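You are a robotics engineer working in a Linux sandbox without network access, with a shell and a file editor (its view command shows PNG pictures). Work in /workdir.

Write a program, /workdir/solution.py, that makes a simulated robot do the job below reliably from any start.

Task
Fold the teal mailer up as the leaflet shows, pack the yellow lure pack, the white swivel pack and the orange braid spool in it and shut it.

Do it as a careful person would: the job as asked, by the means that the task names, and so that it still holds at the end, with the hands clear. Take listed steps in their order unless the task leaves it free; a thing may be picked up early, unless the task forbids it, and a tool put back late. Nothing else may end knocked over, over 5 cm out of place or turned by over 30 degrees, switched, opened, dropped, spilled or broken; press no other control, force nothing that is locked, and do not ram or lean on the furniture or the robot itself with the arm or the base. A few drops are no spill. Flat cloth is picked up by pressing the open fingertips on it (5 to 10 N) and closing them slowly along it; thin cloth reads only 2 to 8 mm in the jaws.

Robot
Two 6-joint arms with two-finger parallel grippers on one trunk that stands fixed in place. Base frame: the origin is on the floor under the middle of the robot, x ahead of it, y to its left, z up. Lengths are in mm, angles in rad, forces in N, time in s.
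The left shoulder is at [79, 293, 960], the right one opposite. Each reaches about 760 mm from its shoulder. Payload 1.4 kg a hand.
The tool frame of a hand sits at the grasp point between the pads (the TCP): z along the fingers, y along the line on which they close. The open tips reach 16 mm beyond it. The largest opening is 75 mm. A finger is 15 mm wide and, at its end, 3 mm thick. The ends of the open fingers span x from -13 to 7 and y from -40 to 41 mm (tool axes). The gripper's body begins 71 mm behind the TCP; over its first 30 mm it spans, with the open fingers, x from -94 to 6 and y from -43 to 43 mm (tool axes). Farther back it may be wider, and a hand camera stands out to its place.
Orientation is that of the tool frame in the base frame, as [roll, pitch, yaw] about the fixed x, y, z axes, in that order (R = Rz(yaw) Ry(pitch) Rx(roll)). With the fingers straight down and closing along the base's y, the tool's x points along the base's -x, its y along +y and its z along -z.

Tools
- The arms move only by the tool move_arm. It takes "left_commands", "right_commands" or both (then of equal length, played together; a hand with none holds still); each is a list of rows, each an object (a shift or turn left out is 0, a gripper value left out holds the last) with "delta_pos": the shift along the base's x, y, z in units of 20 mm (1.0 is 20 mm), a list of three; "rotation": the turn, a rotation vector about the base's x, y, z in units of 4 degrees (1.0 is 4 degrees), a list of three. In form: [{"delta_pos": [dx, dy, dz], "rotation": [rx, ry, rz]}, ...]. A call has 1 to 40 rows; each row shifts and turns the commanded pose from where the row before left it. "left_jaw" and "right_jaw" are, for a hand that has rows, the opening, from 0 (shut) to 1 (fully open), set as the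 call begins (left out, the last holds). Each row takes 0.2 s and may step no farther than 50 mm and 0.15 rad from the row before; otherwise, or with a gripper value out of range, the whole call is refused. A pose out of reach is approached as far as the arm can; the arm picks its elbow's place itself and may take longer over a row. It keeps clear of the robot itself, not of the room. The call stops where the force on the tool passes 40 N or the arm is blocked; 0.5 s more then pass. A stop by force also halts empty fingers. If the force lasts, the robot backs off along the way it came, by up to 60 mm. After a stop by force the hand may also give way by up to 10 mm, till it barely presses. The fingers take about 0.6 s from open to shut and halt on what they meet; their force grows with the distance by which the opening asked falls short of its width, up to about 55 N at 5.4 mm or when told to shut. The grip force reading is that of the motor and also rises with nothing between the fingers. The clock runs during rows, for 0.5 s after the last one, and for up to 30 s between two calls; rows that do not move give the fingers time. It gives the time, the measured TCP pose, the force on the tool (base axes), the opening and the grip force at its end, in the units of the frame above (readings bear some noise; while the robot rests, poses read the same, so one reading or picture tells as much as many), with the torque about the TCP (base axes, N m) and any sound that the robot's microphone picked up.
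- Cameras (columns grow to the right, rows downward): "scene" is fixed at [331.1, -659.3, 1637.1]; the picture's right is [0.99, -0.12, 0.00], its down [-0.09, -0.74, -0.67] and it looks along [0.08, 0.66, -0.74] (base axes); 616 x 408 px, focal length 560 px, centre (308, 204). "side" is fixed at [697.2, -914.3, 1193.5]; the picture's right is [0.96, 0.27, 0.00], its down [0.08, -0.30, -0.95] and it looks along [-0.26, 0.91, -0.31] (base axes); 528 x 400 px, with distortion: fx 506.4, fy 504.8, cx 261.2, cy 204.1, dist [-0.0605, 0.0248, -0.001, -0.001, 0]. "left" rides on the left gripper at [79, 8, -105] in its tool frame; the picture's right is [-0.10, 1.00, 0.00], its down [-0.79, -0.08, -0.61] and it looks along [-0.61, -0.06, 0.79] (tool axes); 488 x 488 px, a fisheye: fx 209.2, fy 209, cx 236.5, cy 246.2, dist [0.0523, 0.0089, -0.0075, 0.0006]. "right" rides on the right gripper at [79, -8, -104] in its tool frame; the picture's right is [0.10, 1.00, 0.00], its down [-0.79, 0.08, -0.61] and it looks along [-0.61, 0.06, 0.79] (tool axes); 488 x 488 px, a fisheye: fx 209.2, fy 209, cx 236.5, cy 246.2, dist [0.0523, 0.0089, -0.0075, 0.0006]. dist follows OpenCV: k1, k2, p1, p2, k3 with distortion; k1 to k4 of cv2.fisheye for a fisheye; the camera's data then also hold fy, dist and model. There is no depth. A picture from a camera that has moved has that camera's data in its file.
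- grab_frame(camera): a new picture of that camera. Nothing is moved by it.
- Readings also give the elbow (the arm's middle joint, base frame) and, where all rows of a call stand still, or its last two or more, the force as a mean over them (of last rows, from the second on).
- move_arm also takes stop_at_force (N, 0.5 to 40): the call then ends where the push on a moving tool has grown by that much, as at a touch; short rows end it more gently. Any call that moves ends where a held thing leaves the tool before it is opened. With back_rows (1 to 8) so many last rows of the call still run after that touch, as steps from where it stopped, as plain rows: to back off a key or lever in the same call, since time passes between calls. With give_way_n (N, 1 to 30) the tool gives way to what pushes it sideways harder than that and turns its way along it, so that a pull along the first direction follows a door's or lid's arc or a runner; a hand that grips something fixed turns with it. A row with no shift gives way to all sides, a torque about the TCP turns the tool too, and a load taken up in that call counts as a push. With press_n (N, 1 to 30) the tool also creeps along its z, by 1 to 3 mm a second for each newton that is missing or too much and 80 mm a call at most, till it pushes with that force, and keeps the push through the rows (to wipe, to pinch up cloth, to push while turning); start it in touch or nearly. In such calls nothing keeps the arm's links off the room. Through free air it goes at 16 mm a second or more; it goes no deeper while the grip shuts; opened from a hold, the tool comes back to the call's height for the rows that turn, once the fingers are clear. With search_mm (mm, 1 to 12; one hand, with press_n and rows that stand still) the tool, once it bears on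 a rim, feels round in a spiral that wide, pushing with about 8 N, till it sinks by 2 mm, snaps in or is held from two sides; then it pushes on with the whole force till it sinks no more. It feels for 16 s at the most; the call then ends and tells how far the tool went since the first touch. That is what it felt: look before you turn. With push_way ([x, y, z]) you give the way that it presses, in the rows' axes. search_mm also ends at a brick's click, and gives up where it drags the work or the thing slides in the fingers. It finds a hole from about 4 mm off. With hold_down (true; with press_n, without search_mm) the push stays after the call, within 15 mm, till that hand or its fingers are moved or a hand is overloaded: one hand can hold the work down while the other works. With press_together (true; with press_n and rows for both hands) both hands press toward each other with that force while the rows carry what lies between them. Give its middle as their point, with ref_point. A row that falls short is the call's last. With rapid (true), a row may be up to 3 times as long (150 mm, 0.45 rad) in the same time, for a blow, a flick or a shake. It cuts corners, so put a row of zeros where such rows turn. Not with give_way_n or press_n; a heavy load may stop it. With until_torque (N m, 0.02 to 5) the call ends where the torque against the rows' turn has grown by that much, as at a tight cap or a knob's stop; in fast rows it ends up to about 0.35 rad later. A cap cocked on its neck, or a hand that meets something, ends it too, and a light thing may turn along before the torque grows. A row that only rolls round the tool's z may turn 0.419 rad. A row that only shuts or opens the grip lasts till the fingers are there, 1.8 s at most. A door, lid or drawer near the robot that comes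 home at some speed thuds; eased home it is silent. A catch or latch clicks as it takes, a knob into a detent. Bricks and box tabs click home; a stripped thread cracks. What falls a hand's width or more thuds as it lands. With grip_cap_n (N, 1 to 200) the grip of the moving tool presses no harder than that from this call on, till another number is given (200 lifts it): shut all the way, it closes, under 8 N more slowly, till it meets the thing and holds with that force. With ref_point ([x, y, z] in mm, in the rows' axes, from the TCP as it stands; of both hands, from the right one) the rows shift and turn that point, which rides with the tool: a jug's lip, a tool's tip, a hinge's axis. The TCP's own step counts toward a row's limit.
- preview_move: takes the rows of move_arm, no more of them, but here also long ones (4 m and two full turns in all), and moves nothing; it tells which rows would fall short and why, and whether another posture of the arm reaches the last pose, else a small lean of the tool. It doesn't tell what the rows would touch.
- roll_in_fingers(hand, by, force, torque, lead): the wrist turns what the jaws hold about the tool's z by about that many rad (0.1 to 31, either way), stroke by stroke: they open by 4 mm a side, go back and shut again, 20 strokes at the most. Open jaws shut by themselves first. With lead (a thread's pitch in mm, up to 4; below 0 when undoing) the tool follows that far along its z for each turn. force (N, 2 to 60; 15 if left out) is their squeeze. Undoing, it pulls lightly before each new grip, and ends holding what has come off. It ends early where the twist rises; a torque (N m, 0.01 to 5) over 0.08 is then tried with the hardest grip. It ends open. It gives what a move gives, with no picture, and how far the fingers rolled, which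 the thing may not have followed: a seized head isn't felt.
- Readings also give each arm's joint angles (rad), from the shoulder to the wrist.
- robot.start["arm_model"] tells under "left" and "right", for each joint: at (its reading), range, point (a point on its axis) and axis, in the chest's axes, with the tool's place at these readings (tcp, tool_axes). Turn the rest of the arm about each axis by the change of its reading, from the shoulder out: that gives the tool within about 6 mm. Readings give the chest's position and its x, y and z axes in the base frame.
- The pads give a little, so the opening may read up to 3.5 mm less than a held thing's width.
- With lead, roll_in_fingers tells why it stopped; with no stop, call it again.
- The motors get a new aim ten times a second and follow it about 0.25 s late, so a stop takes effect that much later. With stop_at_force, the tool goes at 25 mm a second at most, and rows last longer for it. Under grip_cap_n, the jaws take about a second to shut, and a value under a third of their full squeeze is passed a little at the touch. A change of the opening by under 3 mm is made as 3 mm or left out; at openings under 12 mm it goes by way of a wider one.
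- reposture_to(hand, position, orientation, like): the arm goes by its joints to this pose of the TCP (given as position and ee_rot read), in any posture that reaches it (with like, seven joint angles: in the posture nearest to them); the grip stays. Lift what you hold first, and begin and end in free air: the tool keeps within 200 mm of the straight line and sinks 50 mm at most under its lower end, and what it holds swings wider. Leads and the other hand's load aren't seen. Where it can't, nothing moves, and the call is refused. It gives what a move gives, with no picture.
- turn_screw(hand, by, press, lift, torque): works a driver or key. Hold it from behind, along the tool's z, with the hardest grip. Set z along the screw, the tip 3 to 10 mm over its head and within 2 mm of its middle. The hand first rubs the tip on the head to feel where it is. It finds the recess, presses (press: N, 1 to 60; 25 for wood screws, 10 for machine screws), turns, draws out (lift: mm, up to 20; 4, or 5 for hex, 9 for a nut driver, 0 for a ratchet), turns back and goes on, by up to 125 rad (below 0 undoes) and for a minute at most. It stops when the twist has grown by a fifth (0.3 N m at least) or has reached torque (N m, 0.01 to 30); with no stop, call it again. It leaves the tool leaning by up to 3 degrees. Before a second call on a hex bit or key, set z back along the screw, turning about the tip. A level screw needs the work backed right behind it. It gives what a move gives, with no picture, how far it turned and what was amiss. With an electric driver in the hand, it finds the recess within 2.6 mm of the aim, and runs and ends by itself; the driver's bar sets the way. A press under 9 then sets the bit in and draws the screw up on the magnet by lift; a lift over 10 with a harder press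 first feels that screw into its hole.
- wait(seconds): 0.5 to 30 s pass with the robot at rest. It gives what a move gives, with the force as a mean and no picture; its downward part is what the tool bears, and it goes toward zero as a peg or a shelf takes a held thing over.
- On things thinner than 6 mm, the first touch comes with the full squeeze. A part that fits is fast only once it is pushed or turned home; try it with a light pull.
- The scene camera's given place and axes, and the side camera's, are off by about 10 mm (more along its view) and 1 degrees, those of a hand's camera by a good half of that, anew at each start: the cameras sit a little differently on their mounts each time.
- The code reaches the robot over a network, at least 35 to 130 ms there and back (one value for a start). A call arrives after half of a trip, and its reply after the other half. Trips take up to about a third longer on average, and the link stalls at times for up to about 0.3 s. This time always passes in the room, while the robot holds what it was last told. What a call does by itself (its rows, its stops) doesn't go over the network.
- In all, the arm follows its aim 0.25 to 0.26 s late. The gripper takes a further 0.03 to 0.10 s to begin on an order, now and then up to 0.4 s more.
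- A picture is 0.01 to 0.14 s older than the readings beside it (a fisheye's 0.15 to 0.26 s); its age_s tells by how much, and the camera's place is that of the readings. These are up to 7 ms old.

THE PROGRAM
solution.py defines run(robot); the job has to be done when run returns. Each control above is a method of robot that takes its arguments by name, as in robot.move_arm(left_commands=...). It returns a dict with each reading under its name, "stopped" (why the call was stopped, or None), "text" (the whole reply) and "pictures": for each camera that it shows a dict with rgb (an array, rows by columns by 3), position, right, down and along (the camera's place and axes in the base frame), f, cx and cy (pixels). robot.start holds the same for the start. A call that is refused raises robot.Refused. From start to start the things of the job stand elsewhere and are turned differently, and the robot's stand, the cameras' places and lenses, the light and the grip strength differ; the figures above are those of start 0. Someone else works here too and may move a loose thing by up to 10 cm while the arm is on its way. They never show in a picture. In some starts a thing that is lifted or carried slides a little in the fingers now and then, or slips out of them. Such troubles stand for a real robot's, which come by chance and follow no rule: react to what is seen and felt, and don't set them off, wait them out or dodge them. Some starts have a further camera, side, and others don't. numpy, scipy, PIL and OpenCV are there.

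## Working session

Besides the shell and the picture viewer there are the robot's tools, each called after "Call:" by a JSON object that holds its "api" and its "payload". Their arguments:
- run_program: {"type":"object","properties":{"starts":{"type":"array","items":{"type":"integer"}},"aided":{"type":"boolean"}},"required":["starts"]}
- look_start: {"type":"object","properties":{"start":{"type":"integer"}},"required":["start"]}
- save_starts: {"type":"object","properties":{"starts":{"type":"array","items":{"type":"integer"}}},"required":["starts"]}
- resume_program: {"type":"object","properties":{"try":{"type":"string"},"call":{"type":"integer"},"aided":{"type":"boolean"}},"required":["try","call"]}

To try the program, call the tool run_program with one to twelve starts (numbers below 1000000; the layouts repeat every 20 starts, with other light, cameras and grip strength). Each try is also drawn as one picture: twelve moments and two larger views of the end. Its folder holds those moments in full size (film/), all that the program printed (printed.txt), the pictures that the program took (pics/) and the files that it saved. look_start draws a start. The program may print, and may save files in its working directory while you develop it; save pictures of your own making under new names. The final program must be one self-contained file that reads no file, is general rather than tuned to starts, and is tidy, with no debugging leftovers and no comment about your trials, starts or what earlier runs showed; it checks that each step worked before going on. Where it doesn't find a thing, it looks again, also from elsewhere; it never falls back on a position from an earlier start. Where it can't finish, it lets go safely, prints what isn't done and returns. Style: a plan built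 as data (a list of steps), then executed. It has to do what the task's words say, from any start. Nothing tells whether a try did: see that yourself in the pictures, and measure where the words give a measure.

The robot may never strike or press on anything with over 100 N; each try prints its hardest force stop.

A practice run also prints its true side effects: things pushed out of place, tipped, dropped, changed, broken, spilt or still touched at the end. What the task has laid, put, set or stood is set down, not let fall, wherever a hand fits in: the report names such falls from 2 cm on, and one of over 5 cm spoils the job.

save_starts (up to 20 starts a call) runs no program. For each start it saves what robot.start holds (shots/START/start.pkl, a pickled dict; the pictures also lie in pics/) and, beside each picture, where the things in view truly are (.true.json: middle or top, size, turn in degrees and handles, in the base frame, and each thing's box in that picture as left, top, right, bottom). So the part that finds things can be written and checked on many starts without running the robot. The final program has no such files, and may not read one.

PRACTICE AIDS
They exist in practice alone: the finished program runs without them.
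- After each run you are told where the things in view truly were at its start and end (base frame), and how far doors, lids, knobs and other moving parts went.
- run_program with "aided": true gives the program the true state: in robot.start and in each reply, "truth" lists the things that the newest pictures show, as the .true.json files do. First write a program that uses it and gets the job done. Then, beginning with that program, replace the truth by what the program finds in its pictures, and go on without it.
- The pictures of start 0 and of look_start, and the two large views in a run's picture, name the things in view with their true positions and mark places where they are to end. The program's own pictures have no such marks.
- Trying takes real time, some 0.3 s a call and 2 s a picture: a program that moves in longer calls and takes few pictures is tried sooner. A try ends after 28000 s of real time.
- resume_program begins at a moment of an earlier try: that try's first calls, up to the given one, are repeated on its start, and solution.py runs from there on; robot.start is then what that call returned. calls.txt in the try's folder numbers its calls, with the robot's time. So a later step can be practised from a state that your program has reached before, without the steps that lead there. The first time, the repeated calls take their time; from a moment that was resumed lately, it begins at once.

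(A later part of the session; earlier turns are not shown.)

```bash
cd /workdir; ls; ls src dev tmp runs | head -120; wc -l src/*.py dev/*.py; cat solution.py
```

```text
dev
pics
runs
shots
solution.py
src
start0
tmp
dev:
__pycache__
base.py
cam.py
devlib.py
kin.py
mont.py
shape.py

runs:
002_start8
003_start3
003_start8
004_start3
004_start8
005_start8
006_start6
006_start8
007_start8
008_start8
009_start8
010_start8
011_start8
012_start8
013_start8
014_start8
015_start8
016_start8
017_start8
018_start8
019_start8
020_start8
021_start8
022_start8
023_start8
024_start8

src:
__pycache__
a_geom.py
b_arm.py
c_blank.py
d_calib.py

tmp:
a.png
an.py
an2.py
an3.py
an4.py
an5.py
b.png
cal.pkl
cal2.pkl
geo.py
pa.py
r.py
r2.py
reach.py
sc0.png
sc1.png
sc2.png
sc3.png
sc4.png
sh.py
t1.py
t2.py
t3.py
t4.py
t5.py
t6.py
t7.py
tips.py
top.py
  156 src/a_geom.py
  250 src/b_arm.py
  164 src/c_blank.py
  122 src/d_calib.py
   31 dev/base.py
   27 dev/cam.py
   41 dev/devlib.py
   33 dev/kin.py
   19 dev/mont.py
   78 dev/shape.py
  921 total
import sys; sys.path.insert(0,'/workdir/dev')
from devlib import *
def run(robot):
    rig,ex=restore(robot,7,'cal'); B=ex['B']; L=rig.arms['left']
    def pr(*a): print(*a,L.tip()[:3,3],L.force,angles(rig))
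    def down(p):
        d=np.r_[p[:2]-L.points[0,:2],0]; r=np.linalg.norm(d); d/=r
        t=np.radians(np.clip((r-400)*.2,0,35)); return pose(aim(d*np.sin(t)-Z*np.cos(t),-d),[*p[:2],p[2]+5.5*np.sin(t)])
    def drag(to):
        B=true_box(rig); p=B[:3,3]+[0,0,1.5]; d=np.r_[np.array(to)-p[:2],0]
        rig.travel({'left':down(p+[0,0,40])},{'left':0}); rig.slide('left',down(p+[0,0,4]),down(p)); rig.push['left']=np.array([0,0,-6.]); rig.hold('left'); pr('press')
        rig.push['left']=np.array([0,0,-6.])+3*unit(d)
        for k in (.5,1): rig.slide('left',down(p+d*k),step=5); pr('drag')
        rig.push['left']=np.array([0,0,-6.]); rig.hold('left'); pr()
        rig.push['left']=np.zeros(3); rig.slide('left',down(p+d+[0,0,40])); pr()
    def push(by):
        B=true_box(rig); c=apply(B,[-70,0,0])
        def P(a,v,z): return down(apply(about(c,turn(Z,a))@B,[175,v,z-1.5]))
        rig.travel({'left':P(0,-145,40)},{'left':0}); rig.slide('left',P(0,-145,4),P(0,-145,0)); rig.push['left']=np.array([0,0,-3.]); rig.hold('left'); pr('press')
        for a in np.linspace(0,by,4):
            rig.push['left']=np.array([0,0,-3.])+1.5*(about(c,turn(Z,a))@B)[:3,1]
            rig.slide('left',P(a,-134,0),step=5); pr(a); print('   ',apply(inverse(true_box(rig)),L.tip()[:3,3]))
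        rig.push['left']=np.zeros(3); rig.slide('left',P(by,-140,40)); pr()
    rig.look('left'); push(50); drag((380,150)); push(105-yaw_of(true_box(rig))); drag((395,160))
    rig.look('left'); pr()
    save(rig,'turned')
```

```bash
cd /workdir; cat src/a_geom.py src/b_arm.py
```

```text
import cv2
import numpy as np
from scipy.ndimage import map_coordinates
from scipy.optimize import least_squares
from scipy.spatial.transform import Rotation
from scipy.stats import qmc

HANDS = ("left", "right")
X, Y, Z = np.eye(3)


class Trouble(Exception):
    """A step that did not work and cannot be mended."""


# ---------------------------------------------------------------- geometry

def unit(v):
    v = np.asarray(v, float)
    return v / np.linalg.norm(v)


def skew(v):
    return np.array([[0, -v[2], v[1]], [v[2], 0, -v[0]], [-v[1], v[0], 0]], float)


def rotation(vector):
    angle = np.linalg.norm(vector)
    if angle < 1e-12:
        return np.eye(3)
    k = skew(vector) / angle
    return np.eye(3) + np.sin(angle) * k + (1 - np.cos(angle)) * k @ k


def turn(axis, degrees):
    return rotation(np.asarray(axis, float) * np.radians(degrees))


def rotvec(matrix):
    return Rotation.from_matrix(matrix).as_rotvec()


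def pose(axes=None, place=(0, 0, 0)):
    t = np.eye(4)
    if axes is not None:
        t[:3, :3] = axes
    t[:3, 3] = place
    return t


def small_pose(six):
    return pose(rotation(six[3:]), six[:3])


def inverse(t):
    return pose(t[:3, :3].T, -t[:3, :3].T @ t[:3, 3])


def apply(t, points):
    return np.asarray(points, float) @ t[:3, :3].T + t[:3, 3]


def about(point, axes):
    """The motion that turns by these axes about a point."""
    point = np.asarray(point, float)
    return pose(axes, point - axes @ point)


def gap(a, b):
    """Shift and turn from pose a to pose b, in the base's axes."""
    return np.r_[b[:3, 3] - a[:3, 3], rotvec(b[:3, :3] @ a[:3, :3].T)]


def between(a, b, share):
    step = gap(a, b) * share
    return pose(rotation(step[3:]) @ a[:3, :3], a[:3, 3] + step[:3])


def aim(along, camera_side):
    """Tool axes with the fingers along one way and the camera toward another."""
    z = unit(along)
    x = unit(np.asarray(camera_side, float) - z * np.dot(camera_side, z))
    return np.c_[x, np.cross(z, x), z]


def heading(degrees):
    return turn(Z, degrees)[:, 0]


def yaw_of(t):
    return np.degrees(np.arctan2(t[1, 0], t[0, 0]))


def wrap(degrees):
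    return (degrees + 180) % 360 - 180


# ---------------------------------------------------------------- pictures

class View:
    """A picture with its lens and the place that it was taken from."""

    def __init__(self, name, data):
        self.name = name
        self.rgb = np.asarray(data["rgb"])
        self.focal = np.array([data["f"], data.get("fy", data["f"])])
        self.centre = np.array([data["cx"], data["cy"]]) - 0.5
        self.model = data.get("model")
        self.dist = np.asarray(data.get("dist", np.zeros(5)), float)
        u, _, v = np.linalg.svd(np.c_[data["right"], data["down"], data["along"]])
        self.given = pose(u @ v, data["position"])
        self.pose = self.given
        self.hands = {}
        colour = self.rgb.astype(np.float32)
        red, green, blue = cv2.split(colour)
        self.tealness = (green + blue - 2 * red) / (red + green + blue + 30)
        self.teal_level = green + blue - red

    def pixels(self, points):
        """Pixels of points given in the camera's own frame."""
        x, y, z = np.moveaxis(np.asarray(points, float), -1, 0)
        k = self.dist
        if self.model == "fisheye":
            r = np.hypot(x, y) + 1e-9
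            t = np.minimum(np.arctan2(r, z), 1.75)
            s = t * (1 + t**2 * (k[0] + t**2 * (k[1] + t**2 * (k[2] + t**2 * k[3])))) / r
            x, y = x * s, y * s
        else:
            z = np.maximum(z, 1e-3)
            x, y = x / z, y / z
            r2 = np.minimum(x * x + y * y, 1.5)
            g = 1 + r2 * (k[0] + r2 * (k[1] + r2 * k[4]))
            x, y = (x * g + 2 * k[2] * x * y + k[3] * (r2 + 2 * x * x),
                    y * g + k[2] * (r2 + 2 * y * y) + 2 * k[3] * x * y)
        return np.stack([x, y], -1) * self.focal + self.centre

    def project(self, points, camera=None):
        return self.pixels(apply(inverse(self.pose if camera is None else camera), points))

    def inside(self, px, margin=3):
        h, w = self.rgb.shape[:2]
        ok = (px >= margin).all(-1) & (px[..., 0] < w - 1 - margin) & (px[..., 1] < h - 1 - margin)
        if self.model == "fisheye":
            ok &= np.linalg.norm(px - self.centre, axis=-1) < 1.16 * self.focal[0] - margin
        return ok

    def from_above(self, image, low, high, height, cell):
        """The image laid onto a level plane, and where that plane is in view."""
        xs, ys = (np.arange(a, b, cell) for a, b in zip(low, high))
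        grid = np.dstack([*np.meshgrid(xs, ys), np.full((len(ys), len(xs)), height)])
        px = self.project(grid).astype(np.float32)
        return cv2.remap(image, px[..., 0], px[..., 1], cv2.INTER_LINEAR), self.inside(px)


def sample(image, px):
    return map_coordinates(image, [px[..., 1], px[..., 0]], order=1, mode="nearest")
from a_geom import *
# ---------------------------------------------------------------- arms

JOINTS = [0, 1, 3, 4, 5, 6]
TIP = np.array([0.0, 0.0, 15.3])        # middle of the fingers' end, tool frame
OPENING = 75.0
STIFFNESS = np.array([80, 80, 80, 10, 10, 10.0])        # N m / rad
FRICTION = np.array([6, 2, 12, 11, 13, 13.5]) * 1e-3    # rad that a joint trails its aim
FRICTION_PER_LOAD = np.array([0, 2.0, 0, 0, 0, 0]) * 1e-3
SAG = np.array([0, 0.7, 0.7, 3.7, 1.7, 0]) * 1e-3       # rad / N m, beyond the motors
HANG = np.array([0, 0, 0, 2.9, 2.0, 0]) * 1e-3          # rad of play that the load takes up
SLACK = np.array([2.7, 1.1, 0.2, 0.4, 1.5, 1.2]) * 1e-3  # rad of play that motion takes up
LINK_MASSES = (1.5, 1.0, 0.45, 0.4, 0.7)


class Arm:
    """Kinematics of one arm: as its motors read, and as it truly stands."""

    def __init__(self, name, start):
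        model = start["arm_model"][name]
        chest = np.array(start["chest position"])
        self.name = name
        self.home = np.array(model["at"])[JOINTS]
        self.limits = np.array(model["range"])[JOINTS]
        self.points = np.array(model["point"])[JOINTS] + chest
        self.axes = np.array([unit(model["axis"][j]) for j in JOINTS])
        self.skews = [skew(a) for a in self.axes]
        u, _, v = np.linalg.svd(np.array(model["tool_axes"]).T)
        self.tool = pose(u @ v, model["tcp"] + chest)
        self.lens = inverse(self.tool) @ View(name, start["pictures"][name]).given
        self.offsets = np.zeros(6)
        self.mount = np.eye(4)
        self.stand = np.eye(4)
        self.read(start)
        self.wanted = self.q.copy()
        self.lean = np.zeros(6)
        self.trim = np.zeros(6)
        self.bend = np.zeros(6)
        self.commanded = self.chain(self.home)[0]

    def read(self, reply):
        self.q = np.array(reply[self.name + "_joint angles"])[JOINTS]
        self.width = reply[self.name + "_gripper_width"]
        self.force = np.array(reply[self.name + "_ft_force"])
        read = Rotation.from_euler("xyz", reply[self.name + "_ee_rot"]).as_matrix()
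        self.reading = pose(read, reply[self.name + "_position"])

    def chain(self, q):
        """The tool's pose and the joints' points and axes at these angles."""
        r, t = np.eye(3), np.zeros(3)
        points, axes = np.empty((6, 3)), np.empty((6, 3))
        for j, (k, angle) in enumerate(zip(self.skews, q - self.home)):
            points[j], axes[j] = r @ self.points[j] + t, r @ self.axes[j]
            r = r @ (np.eye(3) + np.sin(angle) * k + (1 - np.cos(angle)) * k @ k)
            t = points[j] - r @ self.points[j]
        return pose(r, t) @ self.tool, points, axes

    def load(self, q):
        """Torque of the arm's own weight on each joint."""
        tool, p, axes = self.chain(q)
        centres = [(p[1] + p[2]) / 2, (p[2] + p[3]) / 2, (p[3] + p[4]) / 2, p[5],
                   apply(tool, [-44, 0, -95])]
        torque, moment, mass = np.zeros(6), np.zeros(3), 0.0
        for j in range(5, 0, -1):
            moment = moment + LINK_MASSES[j - 1] * centres[j - 1]
            mass += LINK_MASSES[j - 1]
            lever = (moment - mass * p[j]) * 9.81e-3
            torque[j] = axes[j, 1] * lever[0] - axes[j, 0] * lever[1]
        return torque

    def droop(self, q, lean=0.0):
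        load = self.load(q)
        return SAG * load + HANG * np.tanh(load / 0.1) - SLACK * lean

    def tip(self, q=None):
        """True pose of the fingers' end."""
        angles = self.q + self.droop(self.q, self.lean) - self.bend if q is None else q + self.droop(q)
        return self.stand @ self.chain(angles + self.offsets)[0] @ pose(place=TIP)

    def camera(self, tip):
        return tip @ pose(place=-TIP) @ self.lens @ self.mount

    def jacobian(self, q):
        tool, points, axes = self.chain(q)
        tip = tool @ pose(place=TIP)
        return tip, np.vstack([np.cross(axes, tip[:3, 3] - points).T, axes.T])

    def solve(self, target, seed=None, margin=0.05):
        """Motor angles that truly put the fingers' end at the target, or None."""
        scale = np.array([200, 200, 200, 1, 1, 1.0])
        low, high = (self.limits + self.offsets[:, None] + [margin, -margin]).T
        low[2] = max(low[2], 0.4)
        q = (self.wanted if seed is None else seed) + self.offsets
        target = inverse(self.stand) @ target
        for _ in range(40):
            tip, jac = self.jacobian(q)
            error, jac = gap(tip, target) / scale, jac / scale[:, None]
            if np.abs(error).max() < 2e-4:
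                return q - self.offsets - self.droop(q - self.offsets)
            step = jac.T @ np.linalg.solve(jac @ jac.T + 1e-4 * np.eye(6), error)
            q, before = np.clip(q + step * min(1, 0.5 / np.abs(step).max()), low, high), q
            if np.abs(q - before).max() < 1e-5:
                break
        return None

    def seed(self, target):
        """A plain elbow-up posture toward the target."""
        dx, dy = target[:2, 3] - self.points[0, :2]
        bearing = np.arctan2(dy, dx) * self.axes[0, 2]
        return np.array([bearing, 0.7, 1.4, 0.9, 1.57, 0.0])

    def reach(self, target, margin=0.05):
        for seed in (self.seed(target), self.wanted):
            q = self.solve(target, seed, margin)
            if q is not None:
                return q
        return None

    def order(self, q, push):
        """The pose to command so that the joints come to q and the tip pushes so."""
        self.lean = np.clip(self.lean + (q - self.wanted) / 1.5e-3, -1, 1)
        self.wanted = q
        drag = FRICTION + FRICTION_PER_LOAD * np.abs(self.load(q))
        torque = self.jacobian(q)[1][:3].T @ push / 1e3
        self.bend = SAG * torque
        aim_at = q + drag * self.lean + self.trim + torque / STIFFNESS + self.bend
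        return self.chain(np.clip(aim_at, *(self.limits + [0.01, -0.01]).T))[0]


class Rig:
    """Both arms and the cameras, in terms of where the fingers' ends truly are."""

    def __init__(self, robot):
        self.robot = robot
        self.arms = {h: Arm(h, robot.start) for h in HANDS}
        self.push = {h: np.zeros(3) for h in HANDS}
        self.fixed = {name: np.eye(4) for name in robot.start["pictures"] if name not in HANDS}

    def update(self, reply):
        for arm in self.arms.values():
            arm.read(reply)

    def look(self, name):
        view = View(name, self.robot.grab_frame(camera=name)["pictures"][name])
        view.hands = {h: (arm.tip(), arm.width) for h, arm in self.arms.items()}
        if name in HANDS:
            arm = self.arms[name]
            view.pose = arm.camera(arm.tip())
            view.joints = arm.q + arm.droop(arm.q, arm.lean)
        else:
            view.pose = self.fixed[name] @ view.given
        return view

    def play(self, paths, jaws=None, **options):
        """Send one row for each joint waypoint; False if the call ended early."""
        count = max(len(p) for p in paths.values())
        steps = {h: [] for h in paths}
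        for i in range(count):
            goals = {h: self.arms[h].order(p[min(i, len(p) - 1)], self.push[h])
                     for h, p in paths.items()}
            gaps = {h: gap(self.arms[h].commanded, goals[h]) for h in paths}
            parts = max(int(max(np.linalg.norm(g[:3]) / 48, np.linalg.norm(g[3:]) / 0.145)) + 1
                        for g in gaps.values())
            for h in paths:
                steps[h] += [gaps[h] / parts] * parts
                self.arms[h].commanded = goals[h]
        total = len(next(iter(steps.values())))
        for first in range(0, total, 40):
            call = dict(options)
            for h in paths:
                call[h + "_commands"] = [
                    {"delta_pos": (s[:3] / 20).tolist(), "rotation": (s[3:] / np.radians(4)).tolist()}
                    for s in steps[h][first:first + 40]]
            for h, width in (jaws or {}).items():
                call[h + "_jaw"] = float(np.clip(width / OPENING, 0, 1))
            reply = self.robot.move_arm(**call)
            self.update(reply)
            if reply["stopped"] or "out of reach" in reply["text"]:
                self.resync(paths, reply)
                return False
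        return True

    def resync(self, hands, reply):
        print("The arm was stopped:", reply["stopped"] or [x for x in reply["text"].split("\n") if "out of reach" in x])
        for h in hands:
            arm = self.arms[h]
            arm.commanded, arm.wanted = arm.reading, arm.q.copy()
            arm.lean, arm.bend, self.push[h] = np.zeros(6), np.zeros(6), np.zeros(3)

    def line(self, hand, targets, step=8.0, swing=0.06):
        """Joint waypoints along straight lines through the targets."""
        arm = self.arms[hand]
        q, path = arm.wanted, []
        here = arm.tip(q)
        for target in targets:
            g = gap(here, target)
            count = int(max(np.linalg.norm(g[:3]) / step, np.linalg.norm(g[3:]) / swing)) + 1
            for i in range(1, count + 1):
                q = arm.solve(between(here, target, i / count), q, 0.02)
                if q is None:
                    raise Trouble(f"the {hand} hand cannot reach {target[:3, 3].round()}")
                path.append(q)
            here = target
        return path

    def slide(self, hand, *targets, step=8.0, swing=0.06, jaw=None, **options):
        jaws = None if jaw is None else {hand: jaw}
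        return self.play({hand: self.line(hand, targets, step, swing)}, jaws, **options)

    def swing(self, hand, q, step=35.0):
        """Joint waypoints on a straight line in joint space."""
        arm = self.arms[hand]
        far = np.linalg.norm(gap(arm.tip(arm.wanted), arm.tip(q))[:3])
        count = int(max(far / step, np.linalg.norm(q - arm.wanted) / 0.12)) + 2
        return list(np.linspace(arm.wanted, q, count + 1)[1:])

    def travel(self, goals, jaws=None):
        """Move through free air, by the joints."""
        paths = {}
        for h, goal in goals.items():
            q = self.arms[h].reach(goal)
            if q is None:
                raise Trouble(f"the {h} hand cannot reach {goal[:3, 3].round()}")
            paths[h] = self.swing(h, q)
        return self.play(paths, jaws)

    def hold(self, *hands, rows=1, jaws=None, **options):
        return self.play({h: [self.arms[h].wanted] * rows for h in hands}, jaws, **options)

    def miss(self, hand):
        """How far the fingers' end is from where it is wanted."""
        arm = self.arms[hand]
        return gap(arm.tip(arm.wanted), arm.tip(arm.q))[:3]

    def settle(self, hand, within=0.8, tries=5):
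        """In free air, nudge the joints until they stand where they are wanted."""
        arm = self.arms[hand]
        for _ in range(tries):
            error = arm.wanted - arm.q
            if np.linalg.norm(self.miss(hand)) < within and np.abs(error).max() < 0.01:
                break
            lever = np.linalg.norm(arm.jacobian(arm.q)[1][:3], axis=0)
            off = np.abs(error) * lever > within / 2
            behind = off & (error * arm.lean > 0.5 * np.abs(error))
            arm.trim = np.clip(arm.trim + np.where(behind, error, 0), -0.012, 0.012)
            past = off & ~behind
            arm.trim = np.where(past, 0.5 * arm.trim, arm.trim)
            arm.lean = np.where(past, 0.85 * np.sign(error), arm.lean)
            self.hold(hand)
        return self.miss(hand)
```

```bash
cd /workdir; cat src/c_blank.py src/d_calib.py
```

```text
from b_arm import *
# ---------------------------------------------------------------- the mailer
# Mailer frame: origin in the middle of the floor panel, at the card's mid-plane;
# u toward the lid, v to the left, z up. Outlines are those of the flat blank.

CARD = 2.9
FRONT, SIDE, WALL = 54.0, 93.2, 58.0
EAR, WING, LID = 89.8, 82.0, 104.0


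def mirrored(half):
    return half + [(u, -v) for u, v in half[::-1]]


def make_panels():
    """name: (parent, point on the crease, crease axis, outline)"""
    top, lid_end = FRONT + WALL, FRONT + WALL + LID
    panels = {
        "floor": (None, None, None, mirrored([(-FRONT, SIDE), (FRONT, SIDE)])),
        "front": ("floor", (-FRONT, 0), Y, mirrored(
            [(-102, 0.1), (-105, 7.5), (-top, 10.5), (-top, EAR), (-FRONT, EAR)])),
        "back": ("floor", (FRONT, 0), -Y, mirrored([(FRONT, EAR), (top, EAR)])),
        "lid": ("back", (top, 0), -Y, mirrored([(top, WING), (lid_end, WING)])),
        "tuck": ("lid", (lid_end, 0), -Y, mirrored(
            [(lid_end, 77), (252, 77), (263, 72), (267.5, 61)])),
    }
    ear = [(57, EAR), (57.5, 137), (60, 140), (94.5, 140), (108, 116), (109.5, EAR)]
    sides = {
        "front ear": ("front", EAR, [(-u, v) for u, v in ear]),
        "back ear": ("back", EAR, ear),
        "outer": ("floor", SIDE, [(-55.3, SIDE), (-55.3, 151.3), (55.3, 151.3), (55.3, SIDE)]),
        "rim": ("outer", 151.3, [(-51, 151.3), (-50.8, 158), (50.8, 158), (51, 151.3)]),
        "inner": ("rim", 158, [(-50.8, 158), (-48.7, 214.5), (48.7, 214.5), (50.8, 158)]),
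        "wing": ("lid", WING, [(114, WING), (115, 90), (119, 99), (126, 108), (134, 116),
                               (145, 123.5), (158, 130.7), (192, 130.7), (208.7, WING)]),
    }
    for side, sign in (("left", 1), ("right", -1)):
        for name, (parent, v, outline) in sides.items():
            parent = f"{side} {parent}" if parent in sides else parent
            panels[f"{side} {name}"] = (parent, (0, sign * v), sign * X,
                                        [(a, sign * b) for a, b in outline])
    return panels


PANELS = make_panels()
SLOTS = [[(a * 17, b * 84.5), (a * 40, b * 84.5), (a * 40, b * 89.3), (a * 17, b * 89.3)]
         for a in (1, -1) for b in (1, -1)]


def panel_poses(angles):
    """Where each panel lies in the mailer's frame, given the creases' angles in degrees."""
    poses = {}
    for name, (parent, point, axis, _) in PANELS.items():
        poses[name] = np.eye(4) if parent is None else poses[parent] @ about(
            (*point, 0), turn(axis, angles.get(name, 0.0)))
    return poses


def blank_mask(cell, size, yaw=0.0):
    """The flat blank as a square image about its origin."""
    mask = np.zeros((size, size), np.uint8)
    for *_, outline in PANELS.values():
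        corners = np.array(outline) @ turn(Z, yaw)[:2, :2].T / cell + size // 2
        cv2.fillPoly(mask, [np.round(corners * 16).astype(np.int32)], 1, shift=4)
    return mask


def blank_edges():
    """Points along the flat blank's outline and their outward normals."""
    mask = blank_mask(0.5, 1200)
    points, normals = [], []
    for *_, outline in PANELS.values():
        corners = np.array(outline, float)
        for a, b in zip(corners, np.roll(corners, -1, 0)):
            length = np.linalg.norm(b - a)
            along = (b - a) / length
            for p in a + np.arange(3, length - 2, 4)[:, None] * along:
                for n in (along[::-1] * [1, -1], along[::-1] * [-1, 1]):
                    col, row = np.round((p + np.arange(2, 10)[:, None] * n) / 0.5 + 600).astype(int).T
                    on_tab = abs(p[1]) > 210 and 17 < abs(p[0]) < 41
                    if not mask[row, col].any() and not on_tab:
                        points.append([*p, CARD / 2])
                        normals.append([*n, 0])
    return np.array(points), np.array(normals)


BLANK_POINTS, BLANK_NORMALS = blank_edges()
TABLE = 740.0                           # nominal height of the table top
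TABLE_AREA = (100, -350), (800, 600)


def find_blank(view):
    """Rough pose of the flat blank and the share of it that was seen."""
    cell, size = 5.0, 113
    low, high = np.subtract(TABLE_AREA[0], 280), np.add(TABLE_AREA[1], 280)
    teal, seen = view.from_above(view.tealness, low, high, TABLE + CARD, cell)
    votes = np.where(teal > 0.22, 1.0, np.where(teal < -0.12, -1.0, 0.0)).astype(np.float32) * seen
    best = (0.0, None)
    for yaw in range(-180, 180, 4):
        mask = blank_mask(cell, size, yaw)
        kernel = 2.0 * mask - cv2.dilate(mask, np.ones((7, 7), np.uint8))
        scores = cv2.matchTemplate(votes, kernel.astype(np.float32), cv2.TM_CCORR)
        _, score, _, at = cv2.minMaxLoc(scores)
        if score / mask.sum() > best[0]:
            place = low + (np.array(at) + size // 2) * cell
            best = score / mask.sum(), pose(turn(Z, yaw), [*place, TABLE + CARD / 2])
    return best[1], best[0]


def edge_normals(view, camera, points, outward):
    """Pixels of outline points, and the outline's outward direction there."""
    px = view.project(points, camera)
    along = view.project(points + np.cross(Z, outward), camera) - px
    normal = along[:, ::-1] * [1, -1] / (np.linalg.norm(along, axis=1, keepdims=True) + 1e-9)
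    sign = np.sign(((view.project(points + outward, camera) - px) * normal).sum(1))
    return px, normal * sign[:, None]


def fit_blank(view, camera, reaches=(24, 12, 6, 3, 2)):
    """The camera's pose in the flat blank's frame, from the outline; None if it is not found."""
    for reach in reaches:
        px, normal = edge_normals(view, camera, BLANK_POINTS, BLANK_NORMALS)
        shifts = np.arange(-reach, reach + 0.01, 0.25 if reach < 5 else 1.0)
        line = px[:, None] + normal[:, None] * shifts[:, None]
        out = normal[:, None]
        rise = sample(view.teal_level, line - out) - sample(view.teal_level, line + out)
        rise *= (sample(view.tealness, line - 2 * out) > 0.15) & view.inside(line)
        rise *= sample(view.tealness, line + 2.5 * out) < -0.08
        ok = rise.max(1) > 25
        if ok.sum() < 90:
            return None
        peak = np.maximum(rise[ok] - 0.7 * rise[ok].max(1, keepdims=True), 0)
        peak *= np.abs(shifts - shifts[rise[ok].argmax(1)][:, None]) < 2
        found = px[ok] + normal[ok] * ((peak * shifts).sum(1) / peak.sum(1))[:, None]

        def misses(x):
            moved = view.project(BLANK_POINTS[ok], camera @ small_pose(x))
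            return ((moved - found) * normal[ok]).sum(1)

        fit = least_squares(misses, np.zeros(6), loss="cauchy", f_scale=max(0.4, reach / 6),
                            x_scale=[1, 1, 1, 0.01, 0.01, 0.01])
        camera = camera @ small_pose(fit.x)
    good = np.abs(fit.fun) < 0.8
    return camera if good.sum() > 90 and good.mean() > 0.75 else None


def finger_tips(views):
    """Pixels of the two open fingertips, from pictures with changing backgrounds."""
    stack = np.array([v.rgb for v in views], np.float32)
    colour = stack.max(-1) - stack.min(-1)
    ground = np.sort(colour + 0.5 * stack.mean(-1), axis=0)[len(views) // 2:].mean(0)
    tips = []
    for guess in views[0].project(apply(views[0].hands[views[0].name][0], TIP_MARKS)):
        x0, y0 = np.round(guess).astype(int) - [22, 22]
        patch = cv2.resize(ground[y0:y0 + 56, x0:x0 + 45], None, fx=4, fy=4, interpolation=cv2.INTER_CUBIC)
        dark = patch < (np.percentile(patch, 3) + np.percentile(patch, 60)) / 2
        count, labels, stats, _ = cv2.connectedComponentsWithStats(dark.astype(np.uint8))
        rows, cols = np.nonzero(labels == 1 + stats[1:, cv2.CC_STAT_AREA].argmax())
        end = rows < rows.min() + 12
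        tips.append((np.array([cols[end].mean(), rows[end].mean()]) - 1.5) / 4 + [x0, y0])
    return np.array(tips)


TIP_MARKS = np.array([[6.5, -38.5, -3.6], [6.5, 38.5, -3.6]])
from c_blank import *
# ---------------------------------------------------------------- calibration

PARK = {"left": pose(aim(-Z, -X), (290, 430, 930)), "right": pose(aim(-Z, -X), (290, -330, 930))}
OVERVIEWS = [pose(aim(-Z, -X), p) for p in ((390, 150, 900), (350, 0, 900), (350, 300, 900))]
SURVEY_PICTURES = 16
# How far joint zeros, the camera's mount and the arm's stand are apt to be off.
ARM_SPREAD = np.array([0.01] * 3 + [0.03, 0.03, 0.08] + [7] * 3 + [0.008] * 3 + [4] * 3 + [0.01] * 3)
POSE_NOISE = np.array([0.5] * 3 + [0.0018] * 3)
HAND_CORNERS = np.array([[0, 40, 0], [0, -40, 0], [-110, 60, -80], [-110, -60, -80], [95, 0, -120]])


def survey_postures(arm, blank, view):
    """Postures over the blank that see it well and together pin down every unknown."""
    low, high = np.array([[-50, -130, 80, -50, -45, -100], [130, 150, 130, 15, 45, 100]], float)
    if arm.name == "right":
        low[1], high[1] = -200, 40
    found = []
    for *shift, outward, sideways, roll in low + (high - low) * qmc.Halton(6, scramble=False).random(300):
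        place = blank[:3, 3] + shift
        dx, dy = place[:2] - arm.points[0, :2]
        target = pose(turn(Z, np.degrees(np.arctan2(dy, dx))) @ turn(Y, outward) @ turn(X, sideways)
                      @ turn(Z, roll) @ aim(-Z, -X), place)
        px = view.project(apply(blank, BLANK_POINTS), arm.camera(target))
        corners = apply(target, HAND_CORNERS)
        if ((view.inside(px) & (px[:, 1] < 270)).mean() < 0.6 or corners[:, 2].min() < TABLE + 55
                or corners[:, 0].min() < 210 or corners[:, 0].max() > 610):
            continue
        q = arm.solve(target, arm.seed(target), 0.15)
        if q is not None and q[2] < 2.2:
            tip, jac = arm.jacobian(q)
            rigid = np.block([[np.eye(3), -skew(tip[:3, 3] - arm.points[0])], [np.zeros((3, 3)), np.eye(3)]])
            rows = np.hstack([jac, np.kron(np.eye(2), tip[:3, :3]), rigid]) * ARM_SPREAD / POSE_NOISE[:, None]
            found.append((q, rows.T @ rows))
    known, chosen = np.eye(len(ARM_SPREAD)), []
    for _ in range(min(SURVEY_PICTURES, len(found))):
        q, gain = found.pop(int(np.argmax([np.linalg.slogdet(known + g)[1] for _, g in found])))
        known += gain
        chosen.append(q)
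    tour = [arm.wanted]
    while chosen:
        tour.append(chosen.pop(int(np.argmin([np.linalg.norm(q - tour[-1]) for q in chosen]))))
    return tour[1:]


def survey(rig, hand, blank):
    """Pictures of the flat blank from postures that exercise every joint."""
    arm, views = rig.arms[hand], []
    for q in survey_postures(arm, blank, rig.look(hand)):
        path = rig.swing(hand, q)
        if min(apply(arm.tip(w), HAND_CORNERS)[:, 2].min() for w in path) > TABLE + 45:
            if rig.play({hand: path + [q] * 2}, {hand: OPENING}):
                views.append(rig.look(hand))
    rig.travel({hand: PARK[hand]})
    return views


def sight_blank(view):
    rough, share = find_blank(view)
    return fit_blank(view, inverse(rough) @ view.pose) if share > 0.3 else None


def solve_calibration(rig, views, blank):
    """Learn the arms' unknowns; returns the blank's pose and each picture's miss in mm."""
    sights = {h: [(v, sight_blank(v)) for v in views[h]] for h in HANDS}
    sights = {h: [(v.joints, camera) for v, camera in s if camera is not None] for h, s in sights.items()}
    if min(len(s) for s in sights.values()) < 8:
        return blank, None
    tips = {h: finger_tips(views[h]) for h in HANDS}

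    def pose_misses(hand, x, frame):
        arm = rig.arms[hand]
        arm.offsets, arm.mount = x[:6], small_pose(x[6:12])
        arm.stand = pose(place=x[12:15]) @ about(arm.points[0], rotation(x[15:]))
        back = inverse(arm.camera(np.eye(4)))
        return np.array([gap(arm.stand @ arm.chain(q + arm.offsets)[0] @ pose(place=TIP), frame @ camera @ back)
                         for q, camera in sights[hand]])

    def unpack(x):
        frame = pose(place=[x[36], x[37], 0]) @ blank @ pose(turn(Z, x[38]))
        return frame, {h: pose_misses(h, x[18 * i:18 * i + 18], frame) for i, h in enumerate(HANDS)}

    def misses(scaled):
        found = unpack(scaled * spread)[1]
        parts = [scaled]
        for h, arm in rig.arms.items():
            parts.append((found[h] / POSE_NOISE * weights[h][:, None]).ravel())
            parts.append((views[h][0].project(TIP_MARKS, arm.camera(np.eye(4))) - tips[h]).ravel() / 0.3)
        return np.concatenate(parts)

    spread = np.r_[ARM_SPREAD, ARM_SPREAD, 50, 50, 10]
    scaled = np.zeros(len(spread))
    weights = {h: np.ones(len(sights[h])) for h in HANDS}
    for _ in range(6):
        now = misses(scaled)
        slopes = np.array([(misses(scaled + 1e-4 * e) - now) / 1e-4 for e in np.eye(len(scaled))])
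        scaled = scaled - np.linalg.lstsq(slopes.T, now, rcond=None)[0]
        frame, found = unpack(scaled * spread)
        weights = {h: 1 / np.sqrt(1 + ((f / POSE_NOISE) ** 2).mean(1) / 6) for h, f in found.items()}
    return frame, {h: np.linalg.norm(f[:, :3], axis=1) for h, f in found.items()}


def calibrate(rig):
    """Find the blank and use it as a target to learn how arms and cameras truly stand."""
    rig.travel({"right": PARK["right"]}, {"right": OPENING})
    for overview in OVERVIEWS * 2:
        rig.travel({"left": overview}, {"left": OPENING})
        blank, share = find_blank(rig.look("left"))
        if share < 0.5:
            continue
        views = {h: survey(rig, h, blank) for h in HANDS}
        blank, errors = solve_calibration(rig, views, blank)
        print(blank[:3, 3].round(1), round(yaw_of(blank), 2), errors and {h: (len(e), e.mean().round(2), e.max().round(2)) for h, e in errors.items()})
        rig.survey_views = views
        if errors and all(np.sort(e)[-2] < 2.0 for e in errors.values()):
            for name in rig.fixed:
                view = rig.look(name)
                camera = sight_blank(view)
                if camera is not None:
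                    rig.fixed[name] = blank @ camera @ inverse(view.given)
            return blank
    raise Trouble("the flat mailer was not found")
```

```bash
cd /workdir; cat dev/devlib.py dev/shape.py dev/mont.py; cat tmp/pa.py
```

```text
import sys, pickle, os, glob
sys.path.insert(0,'/workdir/src')
from d_calib import *
np.set_printoptions(precision=1,suppress=True,linewidth=200)
class Spy:
    "counts calls, keeps the last truth"
    def __init__(s,robot,n=0): s._r=robot; s.n=n; s.start=robot.start; s.Refused=robot.Refused; s.truth={}; s.fresh=[]; s._t(robot.start)
    def _t(s,r):
        s.fresh=[t['name'].replace('teal mailer ','') for t in r.get('truth',[])]
        for t in r.get('truth',[]): s.truth[t['name'].replace('teal mailer ','')]=t
    def __getattr__(s,k):
        if k.startswith('_'): raise AttributeError(k)
        def f(**kw):
            s.n+=1; r=getattr(s._r,k)(**kw); s._t(r); s.last=r; return r
        return f
def save(rig,name,**extra):
    rob=rig.robot; rig.robot=None; sv=rig.__dict__.pop('survey_views',None)
    pickle.dump((rig,rob.n,extra),open(f'ck_{name}.pkl','wb')); rig.robot=rob
    print('CHECKPOINT',name,'call',rob.n)
def restore(robot,run,name):
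    rig,n,extra=pickle.load(open(glob.glob(f'/workdir/runs/{run:03d}_*/ck_{name}.pkl')[0],'rb'))
    for a in rig.arms.values(): a.__dict__.setdefault('bend',np.zeros(6))
    rig.robot=Spy(robot,n); return rig,extra
SHORT={'front wall':'F','back wall':'B','lid':'lid','tuck flap':'tuck'}
def short(n): return SHORT.get(n) or ''.join(w[0] for w in n.split()).upper()
def angles(rig):
    r=rig.robot; m=r.truth.get('teal mailer')
    return f"box {m['centre']} {m['yaw']+90:.0f} t{m.get('tilt')} "+' '.join(f"{short(n)}={r.truth[n]['now']:.0f}" for n in sorted(r.fresh) if 'now' in r.truth[n] and abs(r.truth[n]['now'])>.7)
def keep(view,name):
    pickle.dump({k:v for k,v in view.__dict__.items() if k not in('tealness','teal_level')},open(name+'.view','wb'))
def loadview(path):
    d=pickle.load(open(path,'rb')); v=View.__new__(View); v.__dict__.update(d)
    red,green,blue=cv2.split(v.rgb.astype(np.float32)); v.tealness=(green+blue-2*red)/(red+green+blue+30); v.teal_level=green+blue-red
    return v

LONG={'front':'front wall','back':'back wall','lid':'lid','tuck':'tuck flap'}
for _s in HANDS:
    for _a,_b in (('front ear','front ear'),('back ear','back ear'),('outer','outer wall'),('rim','wall top'),('inner','inner wall'),('wing','lid wing')): LONG[f'{_s} {_a}']=f'{_s} {_b}'
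def true_box(rig):
    m=rig.robot.truth['teal mailer']; return pose(turn(Z,m['yaw']+90),[*m['centre'][:2],741.5])
def true_angles(rig): return {k:rig.robot.truth[v]['now'] for k,v in LONG.items() if v in rig.robot.truth}
from devlib import *
from scipy.spatial import ConvexHull
def box(x,y,z): return np.array([[a,b,c] for a in x for b in y for c in z],float)
def cyl(a,b,r,n=10):
    a,b=np.array(a,float),np.array(b,float); d=unit(b-a); e=unit(np.cross(d,[.3,.5,.8])); f=np.cross(d,e)
    ring=np.array([np.cos(t)*e+np.sin(t)*f for t in np.arange(n)*2*np.pi/n])*r
    return np.r_[a+ring,b+ring]
SEC=[(0,-5.5,2.5),(-20,-25,6),(-30,-34,9),(-47,-50,15),(-70,-90,25)]
def hand_parts(w,hand):
    P=[]
    for s in (1,-1):
        for (z0,x0,t0),(z1,x1,t1) in zip(SEC,SEC[1:]):
            P.append(np.r_[box((x0,6),(s*w/2,s*(w/2+t0)),(z0,)),box((x1,6),(s*w/2,s*(w/2+t1)),(z1,))])
        P.append(box((-105,6),(s*w/2,s*(w/2+25)),(-70,-86)))
    P.append(box((-94,6),(-43,43),(-86,-106)))
    P.append(cyl((-44,0,-106),(-44,0,-212),31))
    sy=8 if hand=='left' else -8
    P.append(box((-14,80),(-6,10) if hand=='left' else (-10,6),(-126,-138))); P.append(box((70,102),(sy-14,sy+14),(-114,-144)))
    return P
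def arm_parts(arm,q,w):
    t=arm.tip(q); P=[apply(t,p) for p in hand_parts(w,arm.name)]
    _,p,ax=arm.chain(q+arm.offsets); p=apply(arm.stand,p)
    c5=apply(t,[-44,0,-182])
    P.append(cyl(c5+ax[4]*-88,c5+ax[4]*35,32) if (p[4]-c5)@ax[4]<0 else cyl(c5+ax[4]*88,c5-ax[4]*35,32))
    P.append(cyl(p[4],p[3],35)); P.append(cyl(p[3]-ax[3]*38,p[3]+ax[3]*38,34))
    P.append(cyl(p[3],p[2]+unit(np.cross(ax[2],p[3]-p[2]))*0,32)); P.append(cyl(p[2],p[1],36))
    return P
def draw(im,view,parts,col,s=1):
    for p in parts:
        px=view.project(p)*s; cv2.polylines(im,[cv2.convexHull(np.round(px*4).astype(np.int32))],True,col,1,cv2.LINE_AA,2)

from scipy.spatial import cKDTree
def cloud(parts,d=4):
    out=[]
    for p in parts:
        h=ConvexHull(p)
        for a,b,c in p[h.simplices]:
            n=int(max(np.linalg.norm(b-a),np.linalg.norm(c-a))/d)+1
            i,j=np.meshgrid(range(n+1),range(n+1)); k=i+j<=n
            out.append(a+np.outer(i[k],b-a)/n+np.outer(j[k],c-a)/n)
    out=np.vstack(out); return out[np.unique(np.round(out/(d*.6)).astype(int),axis=0,return_index=True)[1]]
def box_parts(B,ang):
    P=panel_poses(ang)
    return {n:apply(B@P[n],[(u,v,z) for u,v in PANELS[n][3] for z in (-1.45,1.45)]) for n in PANELS}
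def report(arms,poses,B,ang,label='',near=12,img=None):
    "poses: hand -> (pose,width)"
    C={}; txt=label+':'; allp={}
    for h,(t,w) in poses.items():
        q=arms[h].reach(t)
        if q is None: txt+=f' {h} UNREACHABLE'; parts=[apply(t,p) for p in hand_parts(w,h)]
        else:
            parts=arm_parts(arms[h],q,w); lim=np.minimum(q-arms[h].limits[:,0],arms[h].limits[:,1]-q); txt+=f' {h[0]}[j{lim.argmin()} {lim.min():.2f} el {q[2]:.1f}]'
        allp[h]=parts; c=C[h]=cloud(parts[:-1]); body=c[np.linalg.norm(c-t[:3,3],axis=1)>(22+w/2)]
        plat=np.linalg.norm(np.maximum(np.maximum(c-[150,400,890],[-150,-400,800]-c),0),axis=1).min()
        board=np.linalg.norm(np.maximum(np.maximum(c-[560,-78,772],[270,-300,700]-c),0),axis=1).min()
        txt+=f' tab {body[:,2].min()-740:.0f}'+(f' PLAT {plat:.0f}' if plat<70 else '')+(f' BOARD {board:.0f}' if board<25 else '')+(f' XMAX {c[:,0].max():.0f}' if c[:,0].max()>630 else '')
        tr=cKDTree(body)
        for n,p in box_parts(B,ang).items():
            d=tr.query(cloud([p]))[0].min()
            if d<near and p[:,2].max()>746: txt+=f' {n}={d:.0f}'
        txt+=' |'
    if len(C)==2: txt+=f' hands {cKDTree(C["left"]).query(C["right"])[0].min():.0f}'
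    print(txt)
    if img is not None:
        row=[]
        for ax in ((-Y,X),(-Y,Z),(X,Z)):
            im=np.full((300,400,3),255,np.uint8); c=B[:3,3]+[0,0,120]
            def px(p): return np.round(np.c_[(p-c)@ax[0],-(p-c)@ax[1]]*.6+[200,150]).astype(np.int32)
            for p in box_parts(B,ang).values(): cv2.polylines(im,[cv2.convexHull(px(p))],True,(140,140,0),1,cv2.LINE_AA)
            for h in allp:
                for p in allp[h]: cv2.polylines(im,[cv2.convexHull(px(p))],True,(0,0,200) if h=='left' else (200,0,0),1,cv2.LINE_AA)
            cv2.putText(im,label,(2,12),0,.45,(0,0,0)); row.append(im)
        img.append(np.hstack(row))
def arms8():
    rig=pickle.load(open(glob.glob('/workdir/runs/007_*/ck_cal.pkl')[0],'rb'))[0]
    for a in rig.arms.values(): a.bend=np.zeros(6)
    return rig.arms
def lean(az,e): return -(np.cos(np.radians(e))*heading(az)+np.sin(np.radians(e))*Z)
import sys
from PIL import Image, ImageDraw
def mont(files,out,cols=3,scale=1.0,crop=None):
    ims=[]
    for f in files:
        im=Image.open(f).convert('RGB')
        if crop: im=im.crop(crop)
        if scale!=1: im=im.resize((int(im.width*scale),int(im.height*scale)),Image.LANCZOS)
        d=ImageDraw.Draw(im); d.rectangle((0,0,130,11),fill=(0,0,0)); d.text((1,0),f.split('/')[-1][:-4],fill=(255,255,0))
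        ims.append(im)
    w=max(i.width for i in ims);h=max(i.height for i in ims)
    rows=(len(ims)+cols-1)//cols
    W=Image.new('RGB',(w*min(cols,len(ims)),h*rows))
    for k,im in enumerate(ims): W.paste(im,((k%cols)*w,(k//cols)*h))
    W.save(out)
if __name__=='__main__':
    import argparse
    a=argparse.ArgumentParser(); a.add_argument('f',nargs='+'); a.add_argument('-o',default='/workdir/tmp/a.png'); a.add_argument('-c',type=int,default=3); a.add_argument('-s',type=float,default=1); a.add_argument('-k',default=None)
    a=a.parse_args(); mont(a.f,a.o,a.c,a.s,tuple(map(int,a.k.split(','))) if a.k else None)
import sys; sys.path.insert(0,'/workdir/dev')
from shape import *
A=arms8()
for yaw in (95,105):
  B=pose(turn(Z,yaw),[395,160,741.5]); img=[]; print(yaw)
  def T(p,az,e,cam=Y): return B@pose(aim(lean(az,e),cam),p)
  hold=(T([0,0,1.5],170,35),0)
  for az in (0,15):
    report(A,{'right':hold,'left':(T([262,0,0],az,35,heading(az+90)),0)},B,{'tuck':12},'scoop')
    report(A,{'right':hold,'left':(T([210,0,120],az,25,heading(az+90)),0)},B,{'back':28,'lid':18,'tuck':15},'up')
  report(A,{'right':(T([-45,0,1.5],170,33),0),'left':(T([17,0,26],0,50),0)},B,{'back':150,'lid':-5,'tuck':12},'150',img=img)
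  a={'back':88,'tuck':12}
  h2=(T([8,65,1.5],90,70),0)
  report(A,{'left':h2,'right':(T([-108,-45,0],175,35),0)},B,dict(a,front=12),'fscoop')
  report(A,{'left':h2,'right':(T([-17,-45,26],175,35),0)},B,dict(a,front=150),'f150',img=img)
cv2.imwrite('tmp/a.png',np.vstack(img))
```

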